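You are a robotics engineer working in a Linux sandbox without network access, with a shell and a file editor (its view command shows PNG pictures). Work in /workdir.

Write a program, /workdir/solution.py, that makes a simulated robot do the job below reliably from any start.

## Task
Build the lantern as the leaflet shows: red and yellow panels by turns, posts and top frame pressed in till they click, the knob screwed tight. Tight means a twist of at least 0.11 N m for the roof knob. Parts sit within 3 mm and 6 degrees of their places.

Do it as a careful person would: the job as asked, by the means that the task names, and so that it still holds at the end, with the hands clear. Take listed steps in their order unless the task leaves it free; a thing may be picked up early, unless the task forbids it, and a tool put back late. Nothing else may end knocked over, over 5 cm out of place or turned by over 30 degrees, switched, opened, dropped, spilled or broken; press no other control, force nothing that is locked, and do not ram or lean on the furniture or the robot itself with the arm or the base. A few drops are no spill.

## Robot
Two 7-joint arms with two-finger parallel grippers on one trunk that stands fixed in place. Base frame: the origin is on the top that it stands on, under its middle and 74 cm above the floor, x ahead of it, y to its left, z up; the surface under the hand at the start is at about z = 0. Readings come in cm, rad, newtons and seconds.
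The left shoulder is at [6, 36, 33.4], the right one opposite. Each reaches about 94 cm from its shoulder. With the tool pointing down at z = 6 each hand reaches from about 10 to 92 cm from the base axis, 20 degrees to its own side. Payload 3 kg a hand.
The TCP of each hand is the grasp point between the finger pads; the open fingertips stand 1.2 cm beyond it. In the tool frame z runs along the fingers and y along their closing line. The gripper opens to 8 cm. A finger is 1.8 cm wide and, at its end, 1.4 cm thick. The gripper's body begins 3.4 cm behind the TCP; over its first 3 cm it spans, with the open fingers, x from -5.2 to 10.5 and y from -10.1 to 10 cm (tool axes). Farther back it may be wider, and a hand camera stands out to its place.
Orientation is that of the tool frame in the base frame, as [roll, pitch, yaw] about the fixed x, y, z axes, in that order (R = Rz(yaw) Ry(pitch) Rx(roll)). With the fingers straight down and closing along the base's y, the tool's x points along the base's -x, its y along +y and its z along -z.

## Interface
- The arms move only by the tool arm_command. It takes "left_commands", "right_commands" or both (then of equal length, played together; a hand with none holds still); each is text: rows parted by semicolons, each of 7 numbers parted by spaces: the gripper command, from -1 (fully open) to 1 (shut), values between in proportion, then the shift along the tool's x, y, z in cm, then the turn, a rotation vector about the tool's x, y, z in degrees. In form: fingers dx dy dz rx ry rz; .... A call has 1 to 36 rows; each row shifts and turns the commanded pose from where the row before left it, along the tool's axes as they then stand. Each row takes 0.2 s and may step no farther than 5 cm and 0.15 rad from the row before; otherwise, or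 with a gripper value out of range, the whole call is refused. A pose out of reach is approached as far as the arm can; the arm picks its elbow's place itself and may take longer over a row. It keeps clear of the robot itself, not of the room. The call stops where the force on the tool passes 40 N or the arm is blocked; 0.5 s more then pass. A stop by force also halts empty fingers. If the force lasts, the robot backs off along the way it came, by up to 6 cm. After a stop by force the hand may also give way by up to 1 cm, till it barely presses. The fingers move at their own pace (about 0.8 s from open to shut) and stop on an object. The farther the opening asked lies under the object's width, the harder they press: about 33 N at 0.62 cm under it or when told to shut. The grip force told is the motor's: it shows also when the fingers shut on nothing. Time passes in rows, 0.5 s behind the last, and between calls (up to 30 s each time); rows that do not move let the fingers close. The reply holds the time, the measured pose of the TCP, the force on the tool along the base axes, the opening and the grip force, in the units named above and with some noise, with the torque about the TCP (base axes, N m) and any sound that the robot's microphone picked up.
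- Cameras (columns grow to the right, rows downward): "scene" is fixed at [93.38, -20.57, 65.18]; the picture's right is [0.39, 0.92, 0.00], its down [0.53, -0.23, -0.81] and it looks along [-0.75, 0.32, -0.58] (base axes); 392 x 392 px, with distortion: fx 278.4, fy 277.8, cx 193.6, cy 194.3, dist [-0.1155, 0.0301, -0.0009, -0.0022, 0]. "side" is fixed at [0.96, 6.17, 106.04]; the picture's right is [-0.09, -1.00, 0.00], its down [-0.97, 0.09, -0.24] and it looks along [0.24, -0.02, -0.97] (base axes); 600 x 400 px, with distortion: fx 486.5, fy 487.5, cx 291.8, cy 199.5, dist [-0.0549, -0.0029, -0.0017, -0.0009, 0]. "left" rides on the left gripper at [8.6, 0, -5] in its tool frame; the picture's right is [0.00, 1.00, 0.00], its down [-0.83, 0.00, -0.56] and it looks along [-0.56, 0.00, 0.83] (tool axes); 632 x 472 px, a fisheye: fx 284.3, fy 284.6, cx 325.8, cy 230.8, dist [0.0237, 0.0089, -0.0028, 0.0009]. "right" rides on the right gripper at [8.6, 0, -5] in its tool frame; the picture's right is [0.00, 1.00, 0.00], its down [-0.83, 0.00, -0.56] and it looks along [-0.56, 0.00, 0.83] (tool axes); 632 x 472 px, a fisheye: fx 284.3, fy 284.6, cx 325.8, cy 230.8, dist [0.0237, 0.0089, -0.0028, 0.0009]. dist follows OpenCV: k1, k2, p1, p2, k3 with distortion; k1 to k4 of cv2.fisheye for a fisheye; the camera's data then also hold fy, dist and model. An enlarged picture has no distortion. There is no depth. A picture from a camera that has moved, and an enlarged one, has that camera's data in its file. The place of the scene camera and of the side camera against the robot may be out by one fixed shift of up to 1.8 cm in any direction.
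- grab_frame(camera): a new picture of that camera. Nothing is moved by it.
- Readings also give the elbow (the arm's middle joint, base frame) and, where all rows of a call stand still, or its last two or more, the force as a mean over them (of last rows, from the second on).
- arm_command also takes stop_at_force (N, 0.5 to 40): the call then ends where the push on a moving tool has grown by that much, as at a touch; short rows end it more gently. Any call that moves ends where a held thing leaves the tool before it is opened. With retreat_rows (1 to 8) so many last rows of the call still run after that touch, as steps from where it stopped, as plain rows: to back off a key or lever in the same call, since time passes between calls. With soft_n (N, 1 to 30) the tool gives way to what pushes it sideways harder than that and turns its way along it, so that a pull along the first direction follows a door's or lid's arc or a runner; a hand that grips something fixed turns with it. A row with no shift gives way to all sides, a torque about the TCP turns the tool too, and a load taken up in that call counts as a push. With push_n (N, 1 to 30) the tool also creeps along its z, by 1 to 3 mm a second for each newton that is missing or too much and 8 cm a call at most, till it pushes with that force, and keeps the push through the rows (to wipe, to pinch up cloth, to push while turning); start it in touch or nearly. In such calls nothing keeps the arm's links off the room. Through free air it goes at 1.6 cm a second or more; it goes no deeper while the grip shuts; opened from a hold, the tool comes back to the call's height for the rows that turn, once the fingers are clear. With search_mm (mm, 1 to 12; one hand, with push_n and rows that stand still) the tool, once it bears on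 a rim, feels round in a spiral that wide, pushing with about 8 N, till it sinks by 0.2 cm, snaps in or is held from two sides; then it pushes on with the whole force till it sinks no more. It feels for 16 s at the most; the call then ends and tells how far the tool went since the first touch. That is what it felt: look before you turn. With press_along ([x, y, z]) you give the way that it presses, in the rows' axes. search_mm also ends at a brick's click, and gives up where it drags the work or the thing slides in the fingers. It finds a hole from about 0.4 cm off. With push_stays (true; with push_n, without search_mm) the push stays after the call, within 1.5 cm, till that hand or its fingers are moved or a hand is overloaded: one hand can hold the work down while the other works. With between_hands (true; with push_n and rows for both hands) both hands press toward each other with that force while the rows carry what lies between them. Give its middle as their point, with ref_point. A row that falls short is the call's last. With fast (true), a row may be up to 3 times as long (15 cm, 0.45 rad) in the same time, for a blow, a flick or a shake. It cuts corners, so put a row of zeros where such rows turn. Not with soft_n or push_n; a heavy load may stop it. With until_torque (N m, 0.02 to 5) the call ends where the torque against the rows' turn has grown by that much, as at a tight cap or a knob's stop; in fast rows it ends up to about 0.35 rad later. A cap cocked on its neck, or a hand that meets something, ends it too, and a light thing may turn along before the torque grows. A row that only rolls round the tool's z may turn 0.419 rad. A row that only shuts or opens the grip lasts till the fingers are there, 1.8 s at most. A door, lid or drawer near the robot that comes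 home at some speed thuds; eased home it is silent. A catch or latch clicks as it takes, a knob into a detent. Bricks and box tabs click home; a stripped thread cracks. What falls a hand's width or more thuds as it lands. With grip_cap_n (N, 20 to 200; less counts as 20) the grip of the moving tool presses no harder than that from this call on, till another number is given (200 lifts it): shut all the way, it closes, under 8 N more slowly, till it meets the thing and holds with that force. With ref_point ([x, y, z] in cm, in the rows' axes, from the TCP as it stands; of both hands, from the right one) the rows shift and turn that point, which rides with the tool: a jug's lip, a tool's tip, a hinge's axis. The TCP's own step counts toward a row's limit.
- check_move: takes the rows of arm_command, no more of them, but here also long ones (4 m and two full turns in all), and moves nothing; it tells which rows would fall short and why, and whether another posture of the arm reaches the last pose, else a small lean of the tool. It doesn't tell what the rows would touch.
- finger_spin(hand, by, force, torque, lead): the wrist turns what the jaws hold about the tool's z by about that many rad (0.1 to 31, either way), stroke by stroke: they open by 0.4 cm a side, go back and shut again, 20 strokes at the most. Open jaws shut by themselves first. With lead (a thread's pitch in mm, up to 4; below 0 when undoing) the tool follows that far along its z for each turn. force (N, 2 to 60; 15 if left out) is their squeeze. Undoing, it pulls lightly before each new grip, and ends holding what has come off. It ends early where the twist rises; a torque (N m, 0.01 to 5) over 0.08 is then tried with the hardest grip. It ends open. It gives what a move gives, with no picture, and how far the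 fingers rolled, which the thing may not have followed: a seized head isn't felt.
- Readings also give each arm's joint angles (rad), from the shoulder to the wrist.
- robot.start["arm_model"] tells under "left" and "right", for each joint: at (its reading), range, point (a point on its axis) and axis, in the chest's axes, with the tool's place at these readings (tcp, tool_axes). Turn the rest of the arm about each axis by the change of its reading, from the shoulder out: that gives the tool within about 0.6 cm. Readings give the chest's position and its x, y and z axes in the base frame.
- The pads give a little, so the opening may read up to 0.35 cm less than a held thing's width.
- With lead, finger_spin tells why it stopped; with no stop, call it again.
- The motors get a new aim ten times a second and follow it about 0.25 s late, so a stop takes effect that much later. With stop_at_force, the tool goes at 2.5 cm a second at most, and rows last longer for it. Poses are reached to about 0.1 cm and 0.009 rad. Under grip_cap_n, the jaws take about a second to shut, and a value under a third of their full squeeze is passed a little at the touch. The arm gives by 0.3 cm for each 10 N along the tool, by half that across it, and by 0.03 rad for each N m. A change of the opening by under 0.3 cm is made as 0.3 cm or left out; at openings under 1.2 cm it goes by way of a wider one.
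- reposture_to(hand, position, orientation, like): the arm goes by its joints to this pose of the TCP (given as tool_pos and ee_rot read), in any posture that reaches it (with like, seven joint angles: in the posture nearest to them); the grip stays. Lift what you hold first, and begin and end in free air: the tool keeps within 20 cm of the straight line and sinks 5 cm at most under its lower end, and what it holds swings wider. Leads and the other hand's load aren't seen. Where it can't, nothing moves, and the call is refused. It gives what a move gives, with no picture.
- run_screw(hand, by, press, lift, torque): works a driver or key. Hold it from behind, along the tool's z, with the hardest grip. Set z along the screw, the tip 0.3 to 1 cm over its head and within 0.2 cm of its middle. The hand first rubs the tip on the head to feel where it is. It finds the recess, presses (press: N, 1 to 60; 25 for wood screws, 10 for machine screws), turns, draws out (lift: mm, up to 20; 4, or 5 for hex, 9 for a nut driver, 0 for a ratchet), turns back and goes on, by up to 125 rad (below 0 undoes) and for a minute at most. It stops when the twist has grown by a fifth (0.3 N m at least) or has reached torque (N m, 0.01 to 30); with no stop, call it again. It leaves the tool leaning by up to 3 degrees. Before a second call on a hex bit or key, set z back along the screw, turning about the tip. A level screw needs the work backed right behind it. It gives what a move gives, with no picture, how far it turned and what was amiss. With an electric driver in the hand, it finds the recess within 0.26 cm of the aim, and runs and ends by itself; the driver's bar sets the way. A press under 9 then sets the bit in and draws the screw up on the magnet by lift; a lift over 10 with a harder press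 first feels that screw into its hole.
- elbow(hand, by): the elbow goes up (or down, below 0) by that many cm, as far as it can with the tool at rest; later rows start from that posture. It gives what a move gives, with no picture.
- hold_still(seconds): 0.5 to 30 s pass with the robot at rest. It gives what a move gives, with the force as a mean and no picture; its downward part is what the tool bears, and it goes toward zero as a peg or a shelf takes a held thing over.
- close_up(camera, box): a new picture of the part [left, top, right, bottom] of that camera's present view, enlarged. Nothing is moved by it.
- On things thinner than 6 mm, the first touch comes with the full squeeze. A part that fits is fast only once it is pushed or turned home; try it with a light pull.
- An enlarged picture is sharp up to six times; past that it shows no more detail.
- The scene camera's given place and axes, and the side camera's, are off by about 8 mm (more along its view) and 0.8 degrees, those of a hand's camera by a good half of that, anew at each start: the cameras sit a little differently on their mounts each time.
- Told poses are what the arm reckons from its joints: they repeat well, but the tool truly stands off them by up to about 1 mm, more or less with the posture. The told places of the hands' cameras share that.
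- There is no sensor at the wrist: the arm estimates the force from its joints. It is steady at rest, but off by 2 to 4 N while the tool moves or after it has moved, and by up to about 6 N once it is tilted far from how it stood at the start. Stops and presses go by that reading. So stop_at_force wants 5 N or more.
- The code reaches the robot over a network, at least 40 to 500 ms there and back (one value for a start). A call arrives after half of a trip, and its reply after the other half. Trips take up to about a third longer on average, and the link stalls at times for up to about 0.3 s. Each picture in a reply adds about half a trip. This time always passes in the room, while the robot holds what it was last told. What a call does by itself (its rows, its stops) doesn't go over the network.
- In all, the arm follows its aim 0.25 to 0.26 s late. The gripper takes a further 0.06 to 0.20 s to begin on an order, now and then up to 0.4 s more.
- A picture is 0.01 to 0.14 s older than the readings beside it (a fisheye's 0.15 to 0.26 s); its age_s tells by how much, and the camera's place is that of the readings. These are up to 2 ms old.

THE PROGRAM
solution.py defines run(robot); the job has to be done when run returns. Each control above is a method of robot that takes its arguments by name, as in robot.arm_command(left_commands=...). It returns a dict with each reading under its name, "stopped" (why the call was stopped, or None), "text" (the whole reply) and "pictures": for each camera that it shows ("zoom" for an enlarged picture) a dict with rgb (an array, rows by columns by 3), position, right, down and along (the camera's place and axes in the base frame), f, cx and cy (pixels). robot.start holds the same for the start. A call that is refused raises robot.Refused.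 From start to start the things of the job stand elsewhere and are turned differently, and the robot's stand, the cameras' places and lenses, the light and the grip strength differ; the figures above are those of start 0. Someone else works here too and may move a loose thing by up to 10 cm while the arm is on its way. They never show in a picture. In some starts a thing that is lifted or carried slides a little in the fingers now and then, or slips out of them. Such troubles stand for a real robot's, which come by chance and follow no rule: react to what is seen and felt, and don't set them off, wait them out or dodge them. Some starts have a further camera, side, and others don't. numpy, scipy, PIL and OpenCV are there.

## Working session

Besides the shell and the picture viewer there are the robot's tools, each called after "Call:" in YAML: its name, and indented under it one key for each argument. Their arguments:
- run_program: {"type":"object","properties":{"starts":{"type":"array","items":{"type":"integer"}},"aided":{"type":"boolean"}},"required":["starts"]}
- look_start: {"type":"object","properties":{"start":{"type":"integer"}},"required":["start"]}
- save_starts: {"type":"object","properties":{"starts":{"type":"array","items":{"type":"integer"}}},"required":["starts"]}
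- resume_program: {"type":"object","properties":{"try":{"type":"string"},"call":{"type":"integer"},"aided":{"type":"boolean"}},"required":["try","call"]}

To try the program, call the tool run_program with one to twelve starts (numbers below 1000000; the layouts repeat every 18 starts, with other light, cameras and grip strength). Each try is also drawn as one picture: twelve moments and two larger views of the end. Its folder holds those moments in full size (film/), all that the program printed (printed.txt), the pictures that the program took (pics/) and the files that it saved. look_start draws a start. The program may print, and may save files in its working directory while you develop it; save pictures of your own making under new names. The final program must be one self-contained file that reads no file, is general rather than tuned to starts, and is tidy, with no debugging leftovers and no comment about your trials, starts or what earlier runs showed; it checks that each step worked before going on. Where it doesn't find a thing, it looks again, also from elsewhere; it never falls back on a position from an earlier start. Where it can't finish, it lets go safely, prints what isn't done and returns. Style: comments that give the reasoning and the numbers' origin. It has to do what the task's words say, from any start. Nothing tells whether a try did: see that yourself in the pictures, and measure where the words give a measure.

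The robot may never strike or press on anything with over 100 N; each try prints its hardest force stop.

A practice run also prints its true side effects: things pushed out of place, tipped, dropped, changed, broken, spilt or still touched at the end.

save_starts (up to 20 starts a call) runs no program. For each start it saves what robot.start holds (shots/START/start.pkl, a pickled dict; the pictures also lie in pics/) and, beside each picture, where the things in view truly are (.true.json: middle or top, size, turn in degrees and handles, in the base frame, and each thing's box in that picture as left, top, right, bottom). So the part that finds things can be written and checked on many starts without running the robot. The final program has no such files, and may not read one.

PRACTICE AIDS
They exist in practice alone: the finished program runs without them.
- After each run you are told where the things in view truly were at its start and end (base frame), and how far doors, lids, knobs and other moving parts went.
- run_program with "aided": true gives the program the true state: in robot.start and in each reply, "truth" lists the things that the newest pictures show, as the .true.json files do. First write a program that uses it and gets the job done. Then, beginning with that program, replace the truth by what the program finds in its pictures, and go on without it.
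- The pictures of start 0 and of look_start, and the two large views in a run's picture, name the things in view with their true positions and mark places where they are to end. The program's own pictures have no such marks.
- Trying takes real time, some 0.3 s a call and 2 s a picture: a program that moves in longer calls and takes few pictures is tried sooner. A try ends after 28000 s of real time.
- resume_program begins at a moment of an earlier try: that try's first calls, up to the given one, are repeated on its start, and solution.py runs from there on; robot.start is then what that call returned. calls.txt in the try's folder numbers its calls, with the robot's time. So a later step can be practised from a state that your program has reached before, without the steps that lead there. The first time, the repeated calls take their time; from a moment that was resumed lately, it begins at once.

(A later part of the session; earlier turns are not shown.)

Call:
run_program:
  starts: [181,183,184,185,187,188,191,192,193,194,195,196]
  aided: false

```text
start 181: the program ran to its end; ended at 1846 s after 1247 calls; force stops 0; side effects: none; picture: runs/056_start181/film.png
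truly, at the start (base frame, cm): lantern base middle [41.2, 0.1, 1.2], turned -82.0 degrees; candle holder middle [26.5, 2.2, 1.4], turned -157.0 degrees; battery candle middle [17.7, 4.0, 3.5], turned 140.0 degrees; fish panel middle [28.3, 37.6, 6.1], turned -90.0 degrees; blossom panel middle [37.0, 37.6, 6.1], turned -90.0 degrees; fish panel middle [32.5, 37.6, 6.1], turned -90.0 degrees; blossom panel middle [41.2, 37.6, 6.1], turned -90.0 degrees; fish panel middle [45.4, 37.6, 6.1], turned -90.0 degrees; blossom panel middle [49.3, 37.7, 6.1], turned -90.0 degrees; lantern roof middle [34.3, -23.0, 2.9], turned -118.0 degrees; lantern post middle [27.5, -36.5, 6.7], turned -90.0 degrees; lantern post middle [31.7, -36.5, 6.7], turned -90.0 degrees; lantern post middle [35.9, -36.5, 6.7], turned -90.0 degrees; lantern post middle [40.1, -36.5, 6.7], turned -90.0 degrees; lantern post middle [44.3, -36.5, 6.7], turned -90.0 degrees; lantern post middle [48.5, -36.5, 6.7], turned -90.0 degrees
truly, at the end (base frame, cm): lantern base middle [40.9, 0.2, 1.2], turned -81.0 degrees; candle holder middle [41.0, 0.2, 2.6], turned -146.0 degrees; battery candle middle [40.9, 0.3, 5.0], turned 45.0 degrees; fish panel middle [42.7, 4.8, 6.7], turned -21.0 degrees; blossom panel middle [46.1, 1.0, 6.7], turned -81.0 degrees; fish panel middle [44.2, -3.8, 6.7], turned -141.0 degrees; blossom panel middle [39.1, -4.6, 6.7], turned -21.0 degrees; fish panel middle [35.8, -0.6, 6.7], turned 99.0 degrees; blossom panel middle [37.7, 4.0, 6.7], turned -141.0 degrees; lantern roof middle [40.9, 0.1, 15.9], turned 84.0 degrees; lantern post middle [45.6, 4.0, 7.3], turned -20.0 degrees; lantern post middle [40.0, 6.1, 7.3], turned 54.0 degrees; lantern post middle [46.6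, -1.9, 7.3], turned 130.0 degrees; lantern post middle [35.3, 2.4, 7.3], turned 160.0 degrees; lantern post middle [41.9, -5.7, 7.3], turned -6.0 degrees; lantern post middle [36.3, -3.6, 7.3], turned -66.0 degrees
Trying again: in this posture the arm couldn't lift the red panel out.
The lantern is built.

start 183: the program ran to its end; ended at 1681 s after 1268 calls; force stops 0; side effects: none; picture: runs/056_start183/film.png
truly, at the start (base frame, cm): lantern base middle [33.5, -0.4, 1.2], turned -92.0 degrees; candle holder middle [9.5, -3.6, 1.4], turned -133.0 degrees; battery candle middle [46.9, 44.3, 3.5], turned 135.0 degrees; fish panel middle [23.0, 35.3, 6.1], turned -91.0 degrees; blossom panel middle [31.7, 35.2, 6.1], turned -91.0 degrees; fish panel middle [27.2, 35.2, 6.1], turned -91.0 degrees; blossom panel middle [35.9, 35.1, 6.1], turned -91.0 degrees; fish panel middle [40.1, 35.1, 6.1], turned -91.0 degrees; blossom panel middle [44.0, 35.0, 6.1], turned -91.0 degrees; lantern roof middle [36.5, -22.2, 2.9], turned -90.0 degrees; lantern post middle [22.5, -36.5, 6.7], turned -90.0 degrees; lantern post middle [26.7, -36.5, 6.7], turned -90.0 degrees; lantern post middle [30.9, -36.5, 6.7], turned -90.0 degrees; lantern post middle [35.1, -36.5, 6.7], turned -90.0 degrees; lantern post middle [39.3, -36.5, 6.7], turned -90.0 degrees; lantern post middle [43.5, -36.5, 6.7], turned -90.0 degrees
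truly, at the end (base frame, cm): lantern base middle [33.6, -0.7, 1.2], turned -89.0 degrees; battery candle middle [33.6, -0.8, 5.0], turned 166.0 degrees; fish panel middle [36.4, -5.2, 6.7], turned -148.0 degrees; blossom panel middle [38.8, -0.7, 6.7], turned -88.0 degrees; fish panel middle [36.3, 4.0, 6.7], turned 151.0 degrees; blossom panel middle [31.2, -5.3, 6.7], turned -28.0 degrees; fish panel middle [28.4, -0.8, 6.7], turned -88.0 degrees; blossom panel middle [31.0, 3.8, 6.7], turned 30.0 degrees; lantern roof middle [33.6, -0.8, 15.9], turned 173.0 degrees; lantern post middle [38.8, 2.4, 7.3], turned -72.0 degrees; lantern post middle [38.9, -3.6, 7.3], turned -74.0 degrees; lantern post middle [33.5, 5.3, 7.3], turned -133.0 degrees; lantern post middle [28.4, 2.2, 7.3], turned -29.0 degrees; lantern post middle [33.7, -6.7, 7.3], turned -58.0 degrees; lantern post middle [28.5, -3.8, 7.3], turned -14.0 degrees; top frame middle [33.6, -0.7, 15.8], turned -89.0 degrees
Trying again: in this posture the arm couldn't lift the post out.
Trying again: in this posture the arm couldn't lift the red panel out.
The lantern is built.

start 184: the program ran to its end; ended at 1757 s after 1086 calls; force stops 0; side effects: none; picture: runs/056_start184/film.png
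truly, at the start (base frame, cm): lantern base middle [39.3, -10.6, 1.2], turned -90.0 degrees; candle holder middle [25.1, -6.9, 1.4], turned 20.0 degrees; battery candle middle [12.1, 11.4, 3.5], turned -128.0 degrees; fish panel middle [29.4, 25.5, 6.1], turned -90.0 degrees; blossom panel middle [38.0, 25.5, 6.1], turned -90.0 degrees; fish panel middle [33.6, 25.5, 6.1], turned -90.0 degrees; blossom panel middle [42.2, 25.5, 6.1], turned -90.0 degrees; fish panel middle [46.4, 25.5, 6.1], turned -90.0 degrees; blossom panel middle [50.4, 25.5, 6.1], turned -90.0 degrees; lantern roof middle [41.5, -32.2, 2.9], turned -90.0 degrees; lantern post middle [27.5, -46.5, 6.7], turned -90.0 degrees; lantern post middle [31.7, -46.5, 6.7], turned -90.0 degrees; lantern post middle [35.9, -46.5, 6.7], turned -90.0 degrees; lantern post middle [40.1, -46.5, 6.7], turned -90.0 degrees; lantern post middle [44.3, -46.5, 6.7], turned -90.0 degrees; lantern post middle [48.5, -46.5, 6.7], turned -90.0 degrees
truly, at the end (base frame, cm): lantern base middle [39.2, -10.6, 1.2], turned -87.0 degrees; candle holder middle [39.3, -10.6, 2.6], turned -118.0 degrees; battery candle middle [39.2, -10.5, 5.0], turned -50.0 degrees; fish panel middle [36.8, -15.2, 6.7], turned 153.0 degrees; blossom panel middle [41.9, -14.8, 6.7], turned -147.0 degrees; fish panel middle [44.4, -10.4, 6.7], turned -87.0 degrees; blossom panel middle [41.6, -6.0, 6.7], turned 152.0 degrees; fish panel middle [36.3, -6.3, 6.7], turned 33.0 degrees; blossom panel middle [33.9, -10.9, 6.7], turned -87.0 degrees; lantern roof middle [39.2, -10.6, 15.9], turned -134.0 degrees; lantern post middle [34.2, -13.8, 7.3], turned -102.0 degrees; lantern post middle [44.3, -7.4, 7.3], turned -42.0 degrees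; lantern post middle [39.5, -16.6, 7.3], turned -72.0 degrees; lantern post middle [33.9, -7.8, 7.3], turned -57.0 degrees; lantern post middle [38.9, -4.6, 7.3], turned -177.0 degrees; lantern post middle [44.5, -13.4, 7.3], turned 138.0 degrees
Trying again: the top frame isn't where it was.
The lantern is built.

start 185: the program ran to its end; ended at 1678 s after 1167 calls; force stops 1, the hardest at 40 N; side effects: none; picture: runs/056_start185/film.png
truly, at the start (base frame, cm): lantern base middle [38.5, -10.5, 1.2], turned -92.0 degrees; candle holder middle [23.2, -9.7, 1.4], turned -132.0 degrees; battery candle middle [18.2, 15.1, 3.5], turned 35.0 degrees; fish panel middle [28.3, 27.2, 6.1], turned -90.0 degrees; blossom panel middle [36.9, 27.2, 6.1], turned -90.0 degrees; fish panel middle [32.5, 27.2, 6.1], turned -90.0 degrees; blossom panel middle [41.1, 27.1, 6.1], turned -90.0 degrees; fish panel middle [45.3, 27.1, 6.1], turned -90.0 degrees; blossom panel middle [49.3, 27.1, 6.1], turned -90.0 degrees; lantern roof middle [41.2, -31.8, 2.9], turned -90.0 degrees; lantern post middle [27.2, -46.1, 6.7], turned -90.0 degrees; lantern post middle [31.4, -46.1, 6.7], turned -90.0 degrees; lantern post middle [35.6, -46.1, 6.7], turned -90.0 degrees; lantern post middle [39.8, -46.1, 6.7], turned -90.0 degrees; lantern post middle [44.0, -46.1, 6.7], turned -90.0 degrees; lantern post middle [48.2, -46.1, 6.7], turned -90.0 degrees
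truly, at the end (base frame, cm): lantern base middle [39.5, -13.4, 2.0], turned -80.0 degrees; candle holder middle [39.5, -13.2, 3.4], turned -7.0 degrees; battery candle middle [39.5, -12.8, 5.8], turned -44.0 degrees; fish panel middle [42.6, -16.5, 7.9], turned 40.0 degrees; blossom panel middle [45.0, -11.8, 7.4], turned -80.0 degrees; fish panel middle [41.3, -7.6, 7.0], turned -20.0 degrees; blossom panel middle [37.8, -17.3, 7.9], turned 160.0 degrees; fish panel middle [34.7, -13.7, 7.6], turned -80.0 degrees; blossom panel middle [35.9, -8.6, 7.1], turned 40.0 degrees; lantern roof middle [39.5, -11.8, 16.8], turned -102.0 degrees; lantern post middle [34.9, -16.7, 8.5], turned -94.0 degrees; lantern post middle [44.0, -8.9, 7.7], turned -50.0 degrees; lantern post middle [40.5, -18.7, 8.7], turned -64.0 degrees; lantern post middle [33.8, -10.8, 7.9], turned -34.0 degrees; lantern post middle [38.4, -6.9, 7.5], turned -66.0 degrees; lantern post middle [45.1, -14.8, 8.3], turned -35.0 degrees
Trying again: the knob wasn't caught.
Stopped: the knob couldn't be put in. Not put in: knob.

start 187: the program ran to its end; ended at 1831 s after 1152 calls; force stops 1, the hardest at 45 N; side effects: none; picture: runs/056_start187/film.png
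truly, at the start (base frame, cm): lantern base middle [33.1, -4.9, 1.2], turned -88.0 degrees; candle holder middle [23.5, 42.8, 1.4], turned 28.0 degrees; battery candle middle [16.8, -5.2, 3.5], turned -140.0 degrees; fish panel middle [24.4, 30.5, 6.1], turned -90.0 degrees; blossom panel middle [33.1, 30.5, 6.1], turned -90.0 degrees; fish panel middle [28.6, 30.5, 6.1], turned -90.0 degrees; blossom panel middle [37.3, 30.5, 6.1], turned -90.0 degrees; fish panel middle [41.5, 30.5, 6.1], turned -90.0 degrees; blossom panel middle [45.4, 30.5, 6.1], turned -90.0 degrees; lantern roof middle [36.5, -27.2, 2.9], turned -90.0 degrees; lantern post middle [22.5, -41.5, 6.7], turned -90.0 degrees; lantern post middle [26.7, -41.5, 6.7], turned -90.0 degrees; lantern post middle [30.9, -41.5, 6.7], turned -90.0 degrees; lantern post middle [35.1, -41.5, 6.7], turned -90.0 degrees; lantern post middle [39.3, -41.5, 6.7], turned -90.0 degrees; lantern post middle [43.5, -41.5, 6.7], turned -90.0 degrees
truly, at the end (base frame, cm): lantern base middle [33.3, -4.9, 1.2], turned -87.0 degrees; candle holder middle [33.2, -4.9, 2.6], turned 34.0 degrees; battery candle middle [33.2, -4.9, 5.0], turned 118.0 degrees; fish panel middle [36.1, -9.1, 6.7], turned 33.0 degrees; blossom panel middle [31.0, -9.5, 6.7], turned -27.0 degrees; fish panel middle [35.6, -0.2, 6.7], turned 154.0 degrees; blossom panel middle [38.5, -4.6, 6.7], turned -86.0 degrees; fish panel middle [28.1, -5.1, 6.7], turned -87.0 degrees; blossom panel middle [30.5, -0.8, 6.7], turned -147.0 degrees; lantern roof middle [33.2, -4.9, 15.9], turned -63.0 degrees; lantern post middle [38.3, -1.6, 7.3], turned -13.0 degrees; lantern post middle [32.9, 1.1, 7.3], turned 33.0 degrees; lantern post middle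 [33.7, -10.9, 7.3], turned -58.0 degrees; lantern post middle [28.3, -8.2, 7.3], turned -12.0 degrees; lantern post middle [27.9, -2.2, 7.3], turned -13.0 degrees; lantern post middle [38.7, -7.5, 7.3], turned -131.0 degrees
Trying again: in this posture the arm couldn't lift the red panel out.
The lantern is built.

start 188: the program ran to its end; ended at 1727 s after 1199 calls; force stops 0; side effects: none; picture: runs/056_start188/film.png
truly, at the start (base frame, cm): lantern base middle [33.8, 6.5, 1.2], turned -90.0 degrees; candle holder middle [10.4, 22.1, 1.4], turned -77.0 degrees; battery candle middle [26.6, 27.6, 4.1], turned 7.0 degrees; fish panel middle [23.4, 40.5, 6.1], turned -90.0 degrees; blossom panel middle [32.1, 40.6, 6.1], turned -90.0 degrees; fish panel middle [27.6, 40.6, 6.1], turned -90.0 degrees; blossom panel middle [36.3, 40.6, 6.1], turned -90.0 degrees; fish panel middle [40.5, 40.7, 6.1], turned -90.0 degrees; blossom panel middle [44.4, 40.7, 6.1], turned -90.0 degrees; lantern roof middle [36.5, -17.2, 2.9], turned -90.0 degrees; lantern post middle [22.5, -31.5, 6.7], turned -90.0 degrees; lantern post middle [26.7, -31.5, 6.7], turned -90.0 degrees; lantern post middle [30.9, -31.5, 6.7], turned -90.0 degrees; lantern post middle [35.1, -31.5, 6.7], turned -90.0 degrees; lantern post middle [39.3, -31.5, 6.7], turned -90.0 degrees; lantern post middle [43.5, -31.5, 6.7], turned -90.0 degrees
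truly, at the end (base frame, cm): lantern base middle [34.0, 6.7, 1.2], turned -91.0 degrees; candle holder middle [34.0, 6.7, 2.6], turned -151.0 degrees; battery candle middle [34.0, 6.8, 5.0], turned 66.0 degrees; fish panel middle [28.8, 6.9, 6.7], turned -90.0 degrees; blossom panel middle [31.5, 11.4, 6.7], turned -151.0 degrees; fish panel middle [36.6, 11.2, 6.7], turned -30.0 degrees; blossom panel middle [39.3, 6.6, 6.7], turned -91.0 degrees; fish panel middle [36.6, 2.1, 6.7], turned 29.0 degrees; blossom panel middle [31.3, 2.3, 6.7], turned -31.0 degrees; lantern roof middle [33.9, 6.8, 15.9], turned -74.0 degrees; lantern post middle [28.8, 9.8, 7.3], turned 134.0 degrees; lantern post middle [34.1, 12.7, 7.3], turned -151.0 degrees; lantern post middle [39.1, 3.7, 7.3], turned -1.0 degrees; lantern post middle [39.2, 9.7, 7.3], turned 179.0 degrees; lantern post middle [33.9, 0.7, 7.3], turned 90.0 degrees; lantern post middle [28.8, 3.8, 7.3], turned 108.0 degrees
Trying again: the roof slipped out.
Trying again: the knob wasn't caught.
The lantern is built.

start 191: the program ran to its end; ended at 2596 s after 1525 calls; force stops 0; side effects: none; picture: runs/056_start191/film.png
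truly, at the start (base frame, cm): lantern base middle [36.5, 5.5, 1.2], turned -87.0 degrees; candle holder middle [20.2, 13.4, 1.4], turned 142.0 degrees; battery candle middle [18.7, 40.3, 3.5], turned 101.0 degrees; fish panel middle [29.4, 40.5, 6.1], turned -90.0 degrees; blossom panel middle [38.0, 40.5, 6.1], turned -90.0 degrees; fish panel middle [33.6, 40.5, 6.1], turned -90.0 degrees; blossom panel middle [42.2, 40.5, 6.1], turned -90.0 degrees; fish panel middle [46.4, 40.5, 6.1], turned -90.0 degrees; blossom panel middle [50.4, 40.5, 6.1], turned -90.0 degrees; lantern roof middle [40.9, -15.8, 2.9], turned 6.0 degrees; lantern post middle [27.5, -31.5, 6.7], turned -90.0 degrees; lantern post middle [31.7, -31.5, 6.7], turned -90.0 degrees; lantern post middle [35.9, -31.5, 6.7], turned -90.0 degrees; lantern post middle [40.1, -31.5, 6.7], turned -90.0 degrees; lantern post middle [44.3, -31.5, 6.7], turned -90.0 degrees; lantern post middle [48.5, -31.5, 6.7], turned -90.0 degrees
truly, at the end (base frame, cm): lantern base middle [36.8, 5.5, 1.2], turned -85.0 degrees; candle holder middle [36.7, 5.5, 2.6], turned -6.0 degrees; battery candle middle [36.7, 5.5, 5.0], turned -49.0 degrees; fish panel middle [38.8, 10.2, 6.7], turned 155.0 degrees; blossom panel middle [33.8, 9.8, 6.7], turned 35.0 degrees; fish panel middle [39.6, 1.3, 6.7], turned 35.0 degrees; blossom panel middle [41.8, 6.0, 6.7], turned 95.0 degrees; fish panel middle [31.6, 5.1, 6.7], turned 96.0 degrees; blossom panel middle [34.6, 0.8, 6.7], turned -25.0 degrees; lantern roof middle [36.8, 5.6, 15.9], turned 88.0 degrees; lantern post middle [36.3, 11.5, 7.3], turned -176.0 degrees; lantern post middle [42.2, 3.0, 7.3], turned 51.0 degrees; lantern post middle [41.7, 9.0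, 7.3], turned 6.0 degrees; lantern post middle [31.3, 8.1, 7.3], turned 156.0 degrees; lantern post middle [37.3, -0.4, 7.3], turned -55.0 degrees; lantern post middle [31.9, 2.1, 7.3], turned 65.0 degrees
Trying again: the red panel slipped out.
Trying again: the yellow panel slipped out.
The lantern is built.

start 192: the program ran to its end; ended at 1782 s after 1293 calls; force stops 1, the hardest at 42 N; side effects: none; picture: runs/056_start192/film.png
truly, at the start (base frame, cm): lantern base middle [32.5, -0.9, 1.2], turned -87.0 degrees; candle holder middle [5.0, 8.2, 1.4], turned -172.0 degrees; battery candle middle [20.5, 5.9, 3.5], turned -101.0 degrees; fish panel middle [23.8, 37.8, 6.1], turned -95.0 degrees; blossom panel middle [32.4, 37.0, 6.1], turned -95.0 degrees; fish panel middle [28.0, 37.4, 6.1], turned -95.0 degrees; blossom panel middle [36.6, 36.6, 6.1], turned -95.0 degrees; fish panel middle [40.8, 36.3, 6.1], turned -95.0 degrees; blossom panel middle [44.7, 35.9, 6.1], turned -95.0 degrees; lantern roof middle [36.5, -22.2, 2.9], turned -90.0 degrees; lantern post middle [22.5, -36.5, 6.7], turned -90.0 degrees; lantern post middle [26.7, -36.5, 6.7], turned -90.0 degrees; lantern post middle [30.9, -36.5, 6.7], turned -90.0 degrees; lantern post middle [35.1, -36.5, 6.7], turned -90.0 degrees; lantern post middle [39.3, -36.5, 6.7], turned -90.0 degrees; lantern post middle [43.5, -36.5, 6.7], turned -90.0 degrees
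truly, at the end (base frame, cm): lantern base middle [32.4, -1.1, 1.2], turned -84.0 degrees; candle holder middle [32.4, -1.1, 2.6], turned 14.0 degrees; battery candle middle [32.4, -1.1, 5.0], turned -95.0 degrees; fish panel middle [34.6, 3.7, 6.7], turned 156.0 degrees; blossom panel middle [37.6, -0.6, 6.7], turned -84.0 degrees; fish panel middle [35.5, -5.3, 6.7], turned 36.0 degrees; blossom panel middle [30.4, -5.8, 6.7], turned -24.0 degrees; fish panel middle [27.3, -1.5, 6.7], turned -84.0 degrees; blossom panel middle [29.5, 3.1, 6.7], turned -144.0 degrees; lantern roof middle [32.5, -1.1, 15.9], turned 140.0 degrees; lantern post middle [37.9, -3.5, 7.3], turned -129.0 degrees; lantern post middle [37.3, 2.4, 7.3], turned -100.0 degrees; lantern post middle [31.8, 4.9, 7.3], turned -130.0 degrees; lantern post middle [27.6, -4.5, 7.3], turned -100.0 degrees; lantern post middle [27.0, 1.4, 7.3], turned -115.0 degrees; lantern post middle [33.0, -7.0, 7.3], turned -39.0 degrees
Trying again: the right arm didn't get through.
The lantern is built.

start 193: the program ran to its end; ended at 1498 s after 923 calls; force stops 0; side effects: none; picture: runs/056_start193/film.png
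truly, at the start (base frame, cm): lantern base middle [39.4, -6.1, 1.2], turned -89.0 degrees; candle holder middle [18.2, 17.8, 1.4], turned -63.0 degrees; battery candle middle [20.0, -1.0, 3.5], turned -52.0 degrees; fish panel middle [29.4, 30.5, 6.1], turned -90.0 degrees; blossom panel middle [38.0, 30.5, 6.1], turned -90.0 degrees; fish panel middle [33.6, 30.5, 6.1], turned -90.0 degrees; blossom panel middle [42.2, 30.5, 6.1], turned -90.0 degrees; fish panel middle [46.4, 30.5, 6.1], turned -90.0 degrees; blossom panel middle [50.4, 30.5, 6.1], turned -90.0 degrees; lantern roof middle [41.5, -27.2, 2.9], turned -90.0 degrees; lantern post middle [27.5, -41.5, 6.7], turned -90.0 degrees; lantern post middle [31.7, -41.5, 6.7], turned -90.0 degrees; lantern post middle [35.9, -41.5, 6.7], turned -90.0 degrees; lantern post middle [40.1, -41.5, 6.7], turned -90.0 degrees; lantern post middle [44.3, -41.5, 6.7], turned -90.0 degrees; lantern post middle [48.5, -41.5, 6.7], turned -90.0 degrees
truly, at the end (base frame, cm): lantern base middle [39.2, -8.2, 1.2], turned -85.0 degrees; candle holder middle [39.3, -8.2, 2.6], turned -10.0 degrees; battery candle middle [39.3, -8.3, 5.0], turned 126.0 degrees; fish panel middle [42.4, -12.8, 6.7], turned 35.0 degrees; blossom panel middle [37.9, 30.5, 6.1], turned -90.0 degrees; fish panel middle [41.6, -3.1, 6.7], turned -25.0 degrees; blossom panel middle [39.4, -12.0, 4.4], turned -55.0 degrees; fish panel middle [33.6, -8.7, 6.7], turned 95.0 degrees; blossom panel middle [36.0, -3.6, 6.7], turned -145.0 degrees; lantern roof middle [41.5, -27.7, 2.9], turned -90.0 degrees; lantern post middle [44.1, -4.7, 7.3], turned -55.0 degrees; lantern post middle [38.7, -2.2, 7.3], turned 33.0 degrees; lantern post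 middle [34.3, -11.6, 7.3], turned -100.0 degrees; lantern post middle [44.7, -10.7, 7.3], turned 139.0 degrees; lantern post middle [39.7, -14.2, 7.3], turned 156.0 degrees; lantern post middle [33.8, -5.7, 7.3], turned -83.0 degrees
Trying again: the candle isn't where it was.
Trying again: the yellow panel slipped out.
Trying again: the hand met something on its way to the yellow panel.
Stopped: the yellow panel can't be found. Not put in: yellow panel, yellow panel, top frame, roof, knob.

start 194: the program ran to its end; ended at 2507 s after 1336 calls; force stops 3, the hardest at 40 N; side effects: none; picture: runs/056_start194/film.png
truly, at the start (base frame, cm): lantern base middle [35.4, -10.0, 1.2], turned -98.0 degrees; candle holder middle [57.1, 15.3, 1.4], turned 140.0 degrees; battery candle middle [12.1, 8.0, 3.5], turned 154.0 degrees; fish panel middle [24.4, 25.5, 6.1], turned -90.0 degrees; blossom panel middle [33.0, 25.5, 6.1], turned -90.0 degrees; fish panel middle [28.6, 25.5, 6.1], turned -90.0 degrees; blossom panel middle [37.2, 25.5, 6.1], turned -90.0 degrees; fish panel middle [41.4, 25.5, 6.1], turned -90.0 degrees; blossom panel middle [45.4, 25.5, 6.1], turned -90.0 degrees; lantern roof middle [29.4, -32.8, 2.9], turned -165.0 degrees; lantern post middle [22.5, -46.5, 6.7], turned -90.0 degrees; lantern post middle [26.7, -46.5, 6.7], turned -90.0 degrees; lantern post middle [30.9, -46.5, 6.7], turned -90.0 degrees; lantern post middle [35.1, -46.5, 6.7], turned -90.0 degrees; lantern post middle [39.3, -46.5, 6.7], turned -90.0 degrees; lantern post middle [43.5, -46.5, 6.7], turned -90.0 degrees
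truly, at the end (base frame, cm): lantern base middle [35.3, -9.9, 1.2], turned -97.0 degrees; candle holder middle [35.3, -9.9, 2.6], turned -106.0 degrees; battery candle middle [35.3, -9.8, 5.0], turned 58.0 degrees; fish panel middle [37.4, -14.7, 6.7], turned 23.0 degrees; blossom panel middle [32.3, -14.1, 6.7], turned 143.0 degrees; fish panel middle [38.5, -5.7, 6.7], turned -37.0 degrees; blossom panel middle [40.5, -10.5, 6.7], turned -97.0 degrees; fish panel middle [30.1, -9.3, 6.7], turned -97.0 degrees; blossom panel middle [33.3, -5.1, 6.7], turned 24.0 degrees; lantern roof middle [35.4, -9.9, 15.9], turned -67.0 degrees; lantern post middle [29.8, -12.3, 7.3], turned 29.0 degrees; lantern post middle [40.9, -7.5, 7.3], turned -52.0 degrees; lantern post middle [40.2, -13.5, 7.3], turned -70.0 degrees; lantern post middle [34.6, -15.9, 7.3], turned -26.0 degrees; lantern post middle [30.5, -6.3, 7.3], turned -23.0 degrees; lantern post middle [36.1, -3.9, 7.3], turned -65.0 degrees
Trying again: the roof slipped out.
Trying again: the knob slipped out.
The lantern is built.

start 195: the program ran to its end; ended at 1517 s after 1004 calls; force stops 1, the hardest at 40 N; side effects: none; picture: runs/056_start195/film.png
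truly, at the start (base frame, cm): lantern base middle [36.5, -4.7, 1.2], turned -98.0 degrees; candle holder middle [30.0, 17.2, 2.0], turned 47.0 degrees; battery candle middle [14.5, -0.6, 3.5], turned 73.0 degrees; fish panel middle [29.4, 30.5, 6.1], turned -90.0 degrees; blossom panel middle [38.0, 30.5, 6.1], turned -90.0 degrees; fish panel middle [33.6, 30.5, 6.1], turned -90.0 degrees; blossom panel middle [42.2, 30.5, 6.1], turned -90.0 degrees; fish panel middle [46.4, 30.5, 6.1], turned -90.0 degrees; blossom panel middle [50.4, 30.5, 6.1], turned -90.0 degrees; lantern roof middle [31.5, -28.8, 3.4], turned -166.0 degrees; lantern post middle [27.5, -41.5, 6.7], turned -90.0 degrees; lantern post middle [31.7, -41.5, 6.7], turned -90.0 degrees; lantern post middle [35.9, -41.5, 6.7], turned -90.0 degrees; lantern post middle [40.1, -41.5, 6.7], turned -90.0 degrees; lantern post middle [44.3, -41.5, 6.7], turned -90.0 degrees; lantern post middle [48.5, -41.5, 6.7], turned -90.0 degrees
truly, at the end (base frame, cm): lantern base middle [36.7, -5.1, 1.2], turned -96.0 degrees; candle holder middle [36.7, -5.1, 2.6], turned -9.0 degrees; battery candle middle [36.8, -5.1, 5.0], turned 81.0 degrees; fish panel middle [38.8, -9.8, 6.7], turned 24.0 degrees; blossom panel middle [41.8, -5.6, 6.7], turned -96.0 degrees; fish panel middle [39.7, -0.8, 6.7], turned 144.0 degrees; blossom panel middle [33.8, -9.2, 6.7], turned -36.0 degrees; fish panel middle [31.7, -4.6, 6.7], turned 84.0 degrees; blossom panel middle [34.5, -0.5, 6.7], turned 24.0 degrees; lantern roof middle [36.7, -5.1, 15.9], turned -145.0 degrees; lantern post middle [42.2, -2.6, 7.3], turned -67.0 degrees; lantern post middle [37.3, 0.9, 7.3], turned 23.0 degrees; lantern post middle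 [31.2, -7.6, 7.3], turned 37.0 degrees; lantern post middle [36.1, -11.0, 7.3], turned -22.0 degrees; lantern post middle [41.6, -8.6, 7.3], turned -51.0 degrees; lantern post middle [31.8, -1.6, 7.3], turned -22.0 degrees
Trying again: the candle isn't where it was.
The lantern is built.

start 196: the program ran to its end; ended at 1676 s after 1115 calls; force stops 0; side effects: none; picture: runs/056_start196/film.png
truly, at the start (base frame, cm): lantern base middle [39.0, 0.0, 1.2], turned -90.0 degrees; candle holder middle [25.4, -2.7, 1.4], turned -48.0 degrees; battery candle middle [14.7, 24.1, 3.5], turned 100.0 degrees; fish panel middle [26.7, 35.2, 6.1], turned -88.0 degrees; blossom panel middle [35.3, 35.5, 6.1], turned -88.0 degrees; fish panel middle [30.9, 35.3, 6.1], turned -88.0 degrees; blossom panel middle [39.5, 35.6, 6.1], turned -88.0 degrees; fish panel middle [43.7, 35.7, 6.1], turned -88.0 degrees; blossom panel middle [47.7, 35.8, 6.1], turned -88.0 degrees; lantern roof middle [42.0, -21.1, 2.9], turned -91.0 degrees; lantern post middle [27.8, -35.2, 6.7], turned -91.0 degrees; lantern post middle [32.0, -35.2, 6.7], turned -91.0 degrees; lantern post middle [36.2, -35.3, 6.7], turned -91.0 degrees; lantern post middle [40.4, -35.4, 6.7], turned -91.0 degrees; lantern post middle [44.6, -35.5, 6.7], turned -91.0 degrees; lantern post middle [48.8, -35.5, 6.7], turned -91.0 degrees
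truly, at the end (base frame, cm): lantern base middle [39.1, 0.0, 1.2], turned -89.0 degrees; candle holder middle [39.1, 0.0, 2.6], turned -56.0 degrees; battery candle middle [39.1, 0.0, 5.0], turned -19.0 degrees; fish panel middle [41.8, -4.4, 6.7], turned -149.0 degrees; blossom panel middle [44.3, 0.2, 6.7], turned -89.0 degrees; fish panel middle [41.6, 4.6, 6.7], turned -29.0 degrees; blossom panel middle [36.7, -4.5, 6.7], turned 151.0 degrees; fish panel middle [34.0, -0.1, 6.7], turned -89.0 degrees; blossom panel middle [36.5, 4.5, 6.7], turned 31.0 degrees; lantern roof middle [39.2, 0.0, 15.9], turned 82.0 degrees; lantern post middle [44.3, 3.1, 7.3], turned -12.0 degrees; lantern post middle [39.0, 6.0, 7.3], turned 62.0 degrees; lantern post middle [44.4, -2.9, 7.3], turned 121.0 degrees; lantern post middle [33.9, 2.9, 7.3], turned 151.0 degrees; lantern post middle [39.3, -6.0, 7.3], turned -72.0 degrees; lantern post middle [34.0, -3.1, 7.3], turned -148.0 degrees
The right arm keeps its posture: it found no way there; nothing moved
Trying again: the top frame isn't where it was.
The lantern is built.
```

```bash
cd /workdir; ls runs/056_start185 | grep -v cp; for r in runs/056_*; do echo $r;  grep -E "LEANING" $r/log.txt | cut -c1-140 | sed -n '1p;$p'; grep -c LEANING $r/log.txt; done
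```

```text
calls.txt
film
film.png
fit001.jpg
fit001.pkl
fit002.jpg
fit002.pkl
fit003.jpg
fit003.pkl
fit004.jpg
fit004.pkl
fit005.jpg
fit005.pkl
fit006.jpg
fit006.pkl
fit007.jpg
fit007.pkl
fit008.jpg
fit008.pkl
fit009.jpg
fit009.pkl
fit010.jpg
fit010.pkl
fit011.jpg
fit011.pkl
fit012.jpg
fit012.pkl
fit013.jpg
fit013.pkl
fit014.jpg
fit014.pkl
fit015.jpg
fit015.pkl
fit016.jpg
fit016.pkl
fit017.jpg
fit017.pkl
fit018.jpg
fit018.pkl
fit019.jpg
fit019.pkl
fit020.jpg
fit020.pkl
fit021.jpg
fit021.pkl
fit022.jpg
fit022.pkl
fit023.jpg
fit023.pkl
fit024.jpg
fit024.pkl
fit025.jpg
fit025.pkl
fit026.jpg
fit026.pkl
fit027.jpg
fit027.pkl
fit028.jpg
fit028.pkl
fit029.jpg
fit029.pkl
fit030.jpg
fit030.pkl
fit031.jpg
fit031.pkl
fit032.jpg
fit032.pkl
fit033.jpg
fit033.pkl
fit034.jpg
fit034.pkl
fit035.jpg
fit035.pkl
fit036.jpg
fit036.pkl
fit037.jpg
fit037.pkl
fit038.jpg
fit038.pkl
fit039.jpg
fit039.pkl
fit040.jpg
fit040.pkl
fit041.jpg
fit041.pkl
fit042.jpg
fit042.pkl
fit043.jpg
fit043.pkl
fit044.jpg
fit044.pkl
fit045.jpg
fit045.pkl
fit046.jpg
fit046.pkl
fit047.jpg
fit047.pkl
fit048.jpg
fit048.pkl
fit049.jpg
fit049.pkl
fit050.jpg
fit050.pkl
fit051.jpg
fit051.pkl
fit052.jpg
fit052.pkl
fit053.jpg
fit053.pkl
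fit054.jpg
fit054.pkl
fit055.jpg
fit055.pkl
fit056.jpg
fit056.pkl
fit057.jpg
fit057.pkl
fit058.jpg
fit058.pkl
fit059.jpg
fit059.pkl
fit060.jpg
fit060.pkl
fit061.jpg
fit061.pkl
fit062.jpg
fit062.pkl
fit063.jpg
fit063.pkl
fit064.jpg
fit064.pkl
fit065.jpg
fit065.pkl
fit066.jpg
fit066.pkl
fit067.jpg
fit067.pkl
fit068.jpg
fit068.pkl
fit069.jpg
fit069.pkl
fit070.jpg
fit070.pkl
fit071.jpg
fit071.pkl
fit072.jpg
fit072.pkl
fit073.jpg
fit073.pkl
fit074.jpg
fit074.pkl
fit075.jpg
fit075.pkl
fit076.jpg
fit076.pkl
fit077.jpg
fit077.pkl
fit078.jpg
fit078.pkl
fit079.jpg
fit079.pkl
fit080.jpg
fit080.pkl
fit081.jpg
fit081.pkl
fit082.jpg
fit082.pkl
fit083.jpg
fit083.pkl
fit084.jpg
fit084.pkl
fit085.jpg
fit085.pkl
fit086.jpg
fit086.pkl
fit087.jpg
fit087.pkl
fit088.jpg
fit088.pkl
fit089.jpg
fit089.pkl
fit090.jpg
fit090.pkl
fit091.jpg
fit091.pkl
fit092.jpg
fit092.pkl
fit093.jpg
fit093.pkl
fit094.jpg
fit094.pkl
fit095.jpg
fit095.pkl
fit096.jpg
fit096.pkl
fit097.jpg
fit097.pkl
fit098.jpg
fit098.pkl
fit099.jpg
fit099.pkl
fit100.jpg
fit100.pkl
fit101.jpg
fit101.pkl
fit102.jpg
fit102.pkl
fit103.jpg
fit103.pkl
fit104.jpg
fit104.pkl
fit105.jpg
fit105.pkl
fit106.jpg
fit106.pkl
fit107.jpg
fit107.pkl
fit108.jpg
fit108.pkl
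fit109.jpg
fit109.pkl
fit110.jpg
fit110.pkl
fit111.jpg
fit111.pkl
fit112.jpg
fit112.pkl
fit113.jpg
fit113.pkl
fit114.jpg
fit114.pkl
fit115.jpg
fit115.pkl
fit116.jpg
fit116.pkl
fit117.jpg
fit117.pkl
fit118.jpg
fit118.pkl
fit119.jpg
fit119.pkl
fit120.jpg
fit120.pkl
fit121.jpg
fit121.pkl
fit122.jpg
fit122.pkl
fit123.jpg
fit123.pkl
fit124.jpg
fit124.pkl
fit125.jpg
fit125.pkl
fit126.jpg
fit126.pkl
fit127.jpg
fit127.pkl
fit128.jpg
fit128.pkl
fit129.jpg
fit129.pkl
fit130.jpg
fit130.pkl
fit131.jpg
fit131.pkl
fit132.jpg
fit132.pkl
fit133.jpg
fit133.pkl
fit134.jpg
fit134.pkl
fit135.jpg
fit135.pkl
fit136.jpg
fit136.pkl
fit137.jpg
fit137.pkl
fit138.jpg
fit138.pkl
fit139.jpg
fit139.pkl
fit140.jpg
fit140.pkl
fit141.jpg
fit141.pkl
fit142.jpg
fit142.pkl
fit143.jpg
fit143.pkl
fit144.jpg
fit144.pkl
fit145.jpg
fit145.pkl
fit146.jpg
fit146.pkl
fit147.jpg
fit147.pkl
fit148.jpg
fit148.pkl
fit149.jpg
fit149.pkl
fit150.jpg
fit150.pkl
fit151.jpg
fit151.pkl
fit152.jpg
fit152.pkl
fit153.jpg
fit153.pkl
fit154.jpg
fit154.pkl
fit155.jpg
fit155.pkl
fit156.jpg
fit156.pkl
fit157.jpg
fit157.pkl
fit158.jpg
fit158.pkl
fit159.jpg
fit159.pkl
fit160.jpg
fit160.pkl
fit161.jpg
fit161.pkl
log.txt
pics
printed.txt
solution.py
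runs/056_start181
1910 LEANING {1: -4.5, 2: -0.25, 3: -0.5, 4: -0.5, 5: 0.0}
2157 LEANING {0: 2.75, 1: 1.75, 2: -0.25, 3: 0.0, 4: -0.25, 5: 0.0}
4
runs/056_start183
2253 LEANING {0: 5.0, 1: -0.25, 2: -0.25, 3: 0.0, 4: -0.25, 5: 0.0}
2332 LEANING {0: -2.25, 5: -0.5, 1: -0.25, 2: -0.5, 3: 0.0, 4: -0.25}
2
runs/056_start184
1920 LEANING {0: 0.25, 1: 0.0, 2: -4.75, 3: 5.0, 4: -4.75, 5: -4.75}
2083 LEANING {0: 0.25, 1: -0.25, 2: -0.25, 3: -1.25, 4: 0.0, 5: 1.0}
2
runs/056_start185
0
runs/056_start187
1781 LEANING {0: 0.25, 5: 0.0, 1: -4.5, 2: -4.75, 3: -4.75, 4: 4.25}
2106 LEANING {0: -0.25, 5: -0.25, 1: 2.5, 2: -0.25, 3: 0.0, 4: 1.5}
3
runs/056_start188
2115 LEANING {0: -0.25, 1: 0.0, 2: -0.25, 3: -0.25, 5: 4.75, 4: 5.0}
2210 LEANING {0: 0.0, 1: 0.0, 2: -0.25, 3: 0.0, 4: -1.5, 5: -1.25}
2
runs/056_start191
2211 LEANING {0: -4.75, 1: -4.5, 2: -0.25, 3: 0.0, 4: 5.0, 5: -4.5}
2851 LEANING {0: 1.25, 1: 0.0, 2: -0.25, 3: -0.25, 4: 0.75, 5: 1.0}
8
runs/056_start192
2050 LEANING {0: 0.0, 1: -4.75, 2: -0.25, 3: -4.5, 4: -4.5, 5: -5.0}
2338 LEANING {0: 0.0, 1: 1.5, 2: 0.25, 3: 0.0, 4: -0.5, 5: 0.25}
3
runs/056_start193
0
runs/056_start194
2682 LEANING {0: 0.0, 1: 0.0, 2: 0.0, 3: 0.0, 4: -0.5, 5: 5.0}
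2748 LEANING {0: -0.25, 1: 0.0, 2: 0.0, 3: 0.25, 4: -0.5, 5: 0.25}
2
runs/056_start195
1739 LEANING {0: 0.0, 1: -5.0, 2: -3.25, 3: 1.0, 4: -4.5, 5: -4.5}
1881 LEANING {0: -0.25, 1: 1.5, 2: 1.0, 3: 1.25, 4: 0.0, 5: 0.0}
2
runs/056_start196
1880 LEANING {0: 0.25, 1: -4.75, 2: -4.75, 3: -4.75, 4: -0.5, 5: 4.5}
2112 LEANING {0: 0.0, 1: -0.25, 2: 0.0, 3: -0.25, 4: 0.25, 5: 0.25}
3
```

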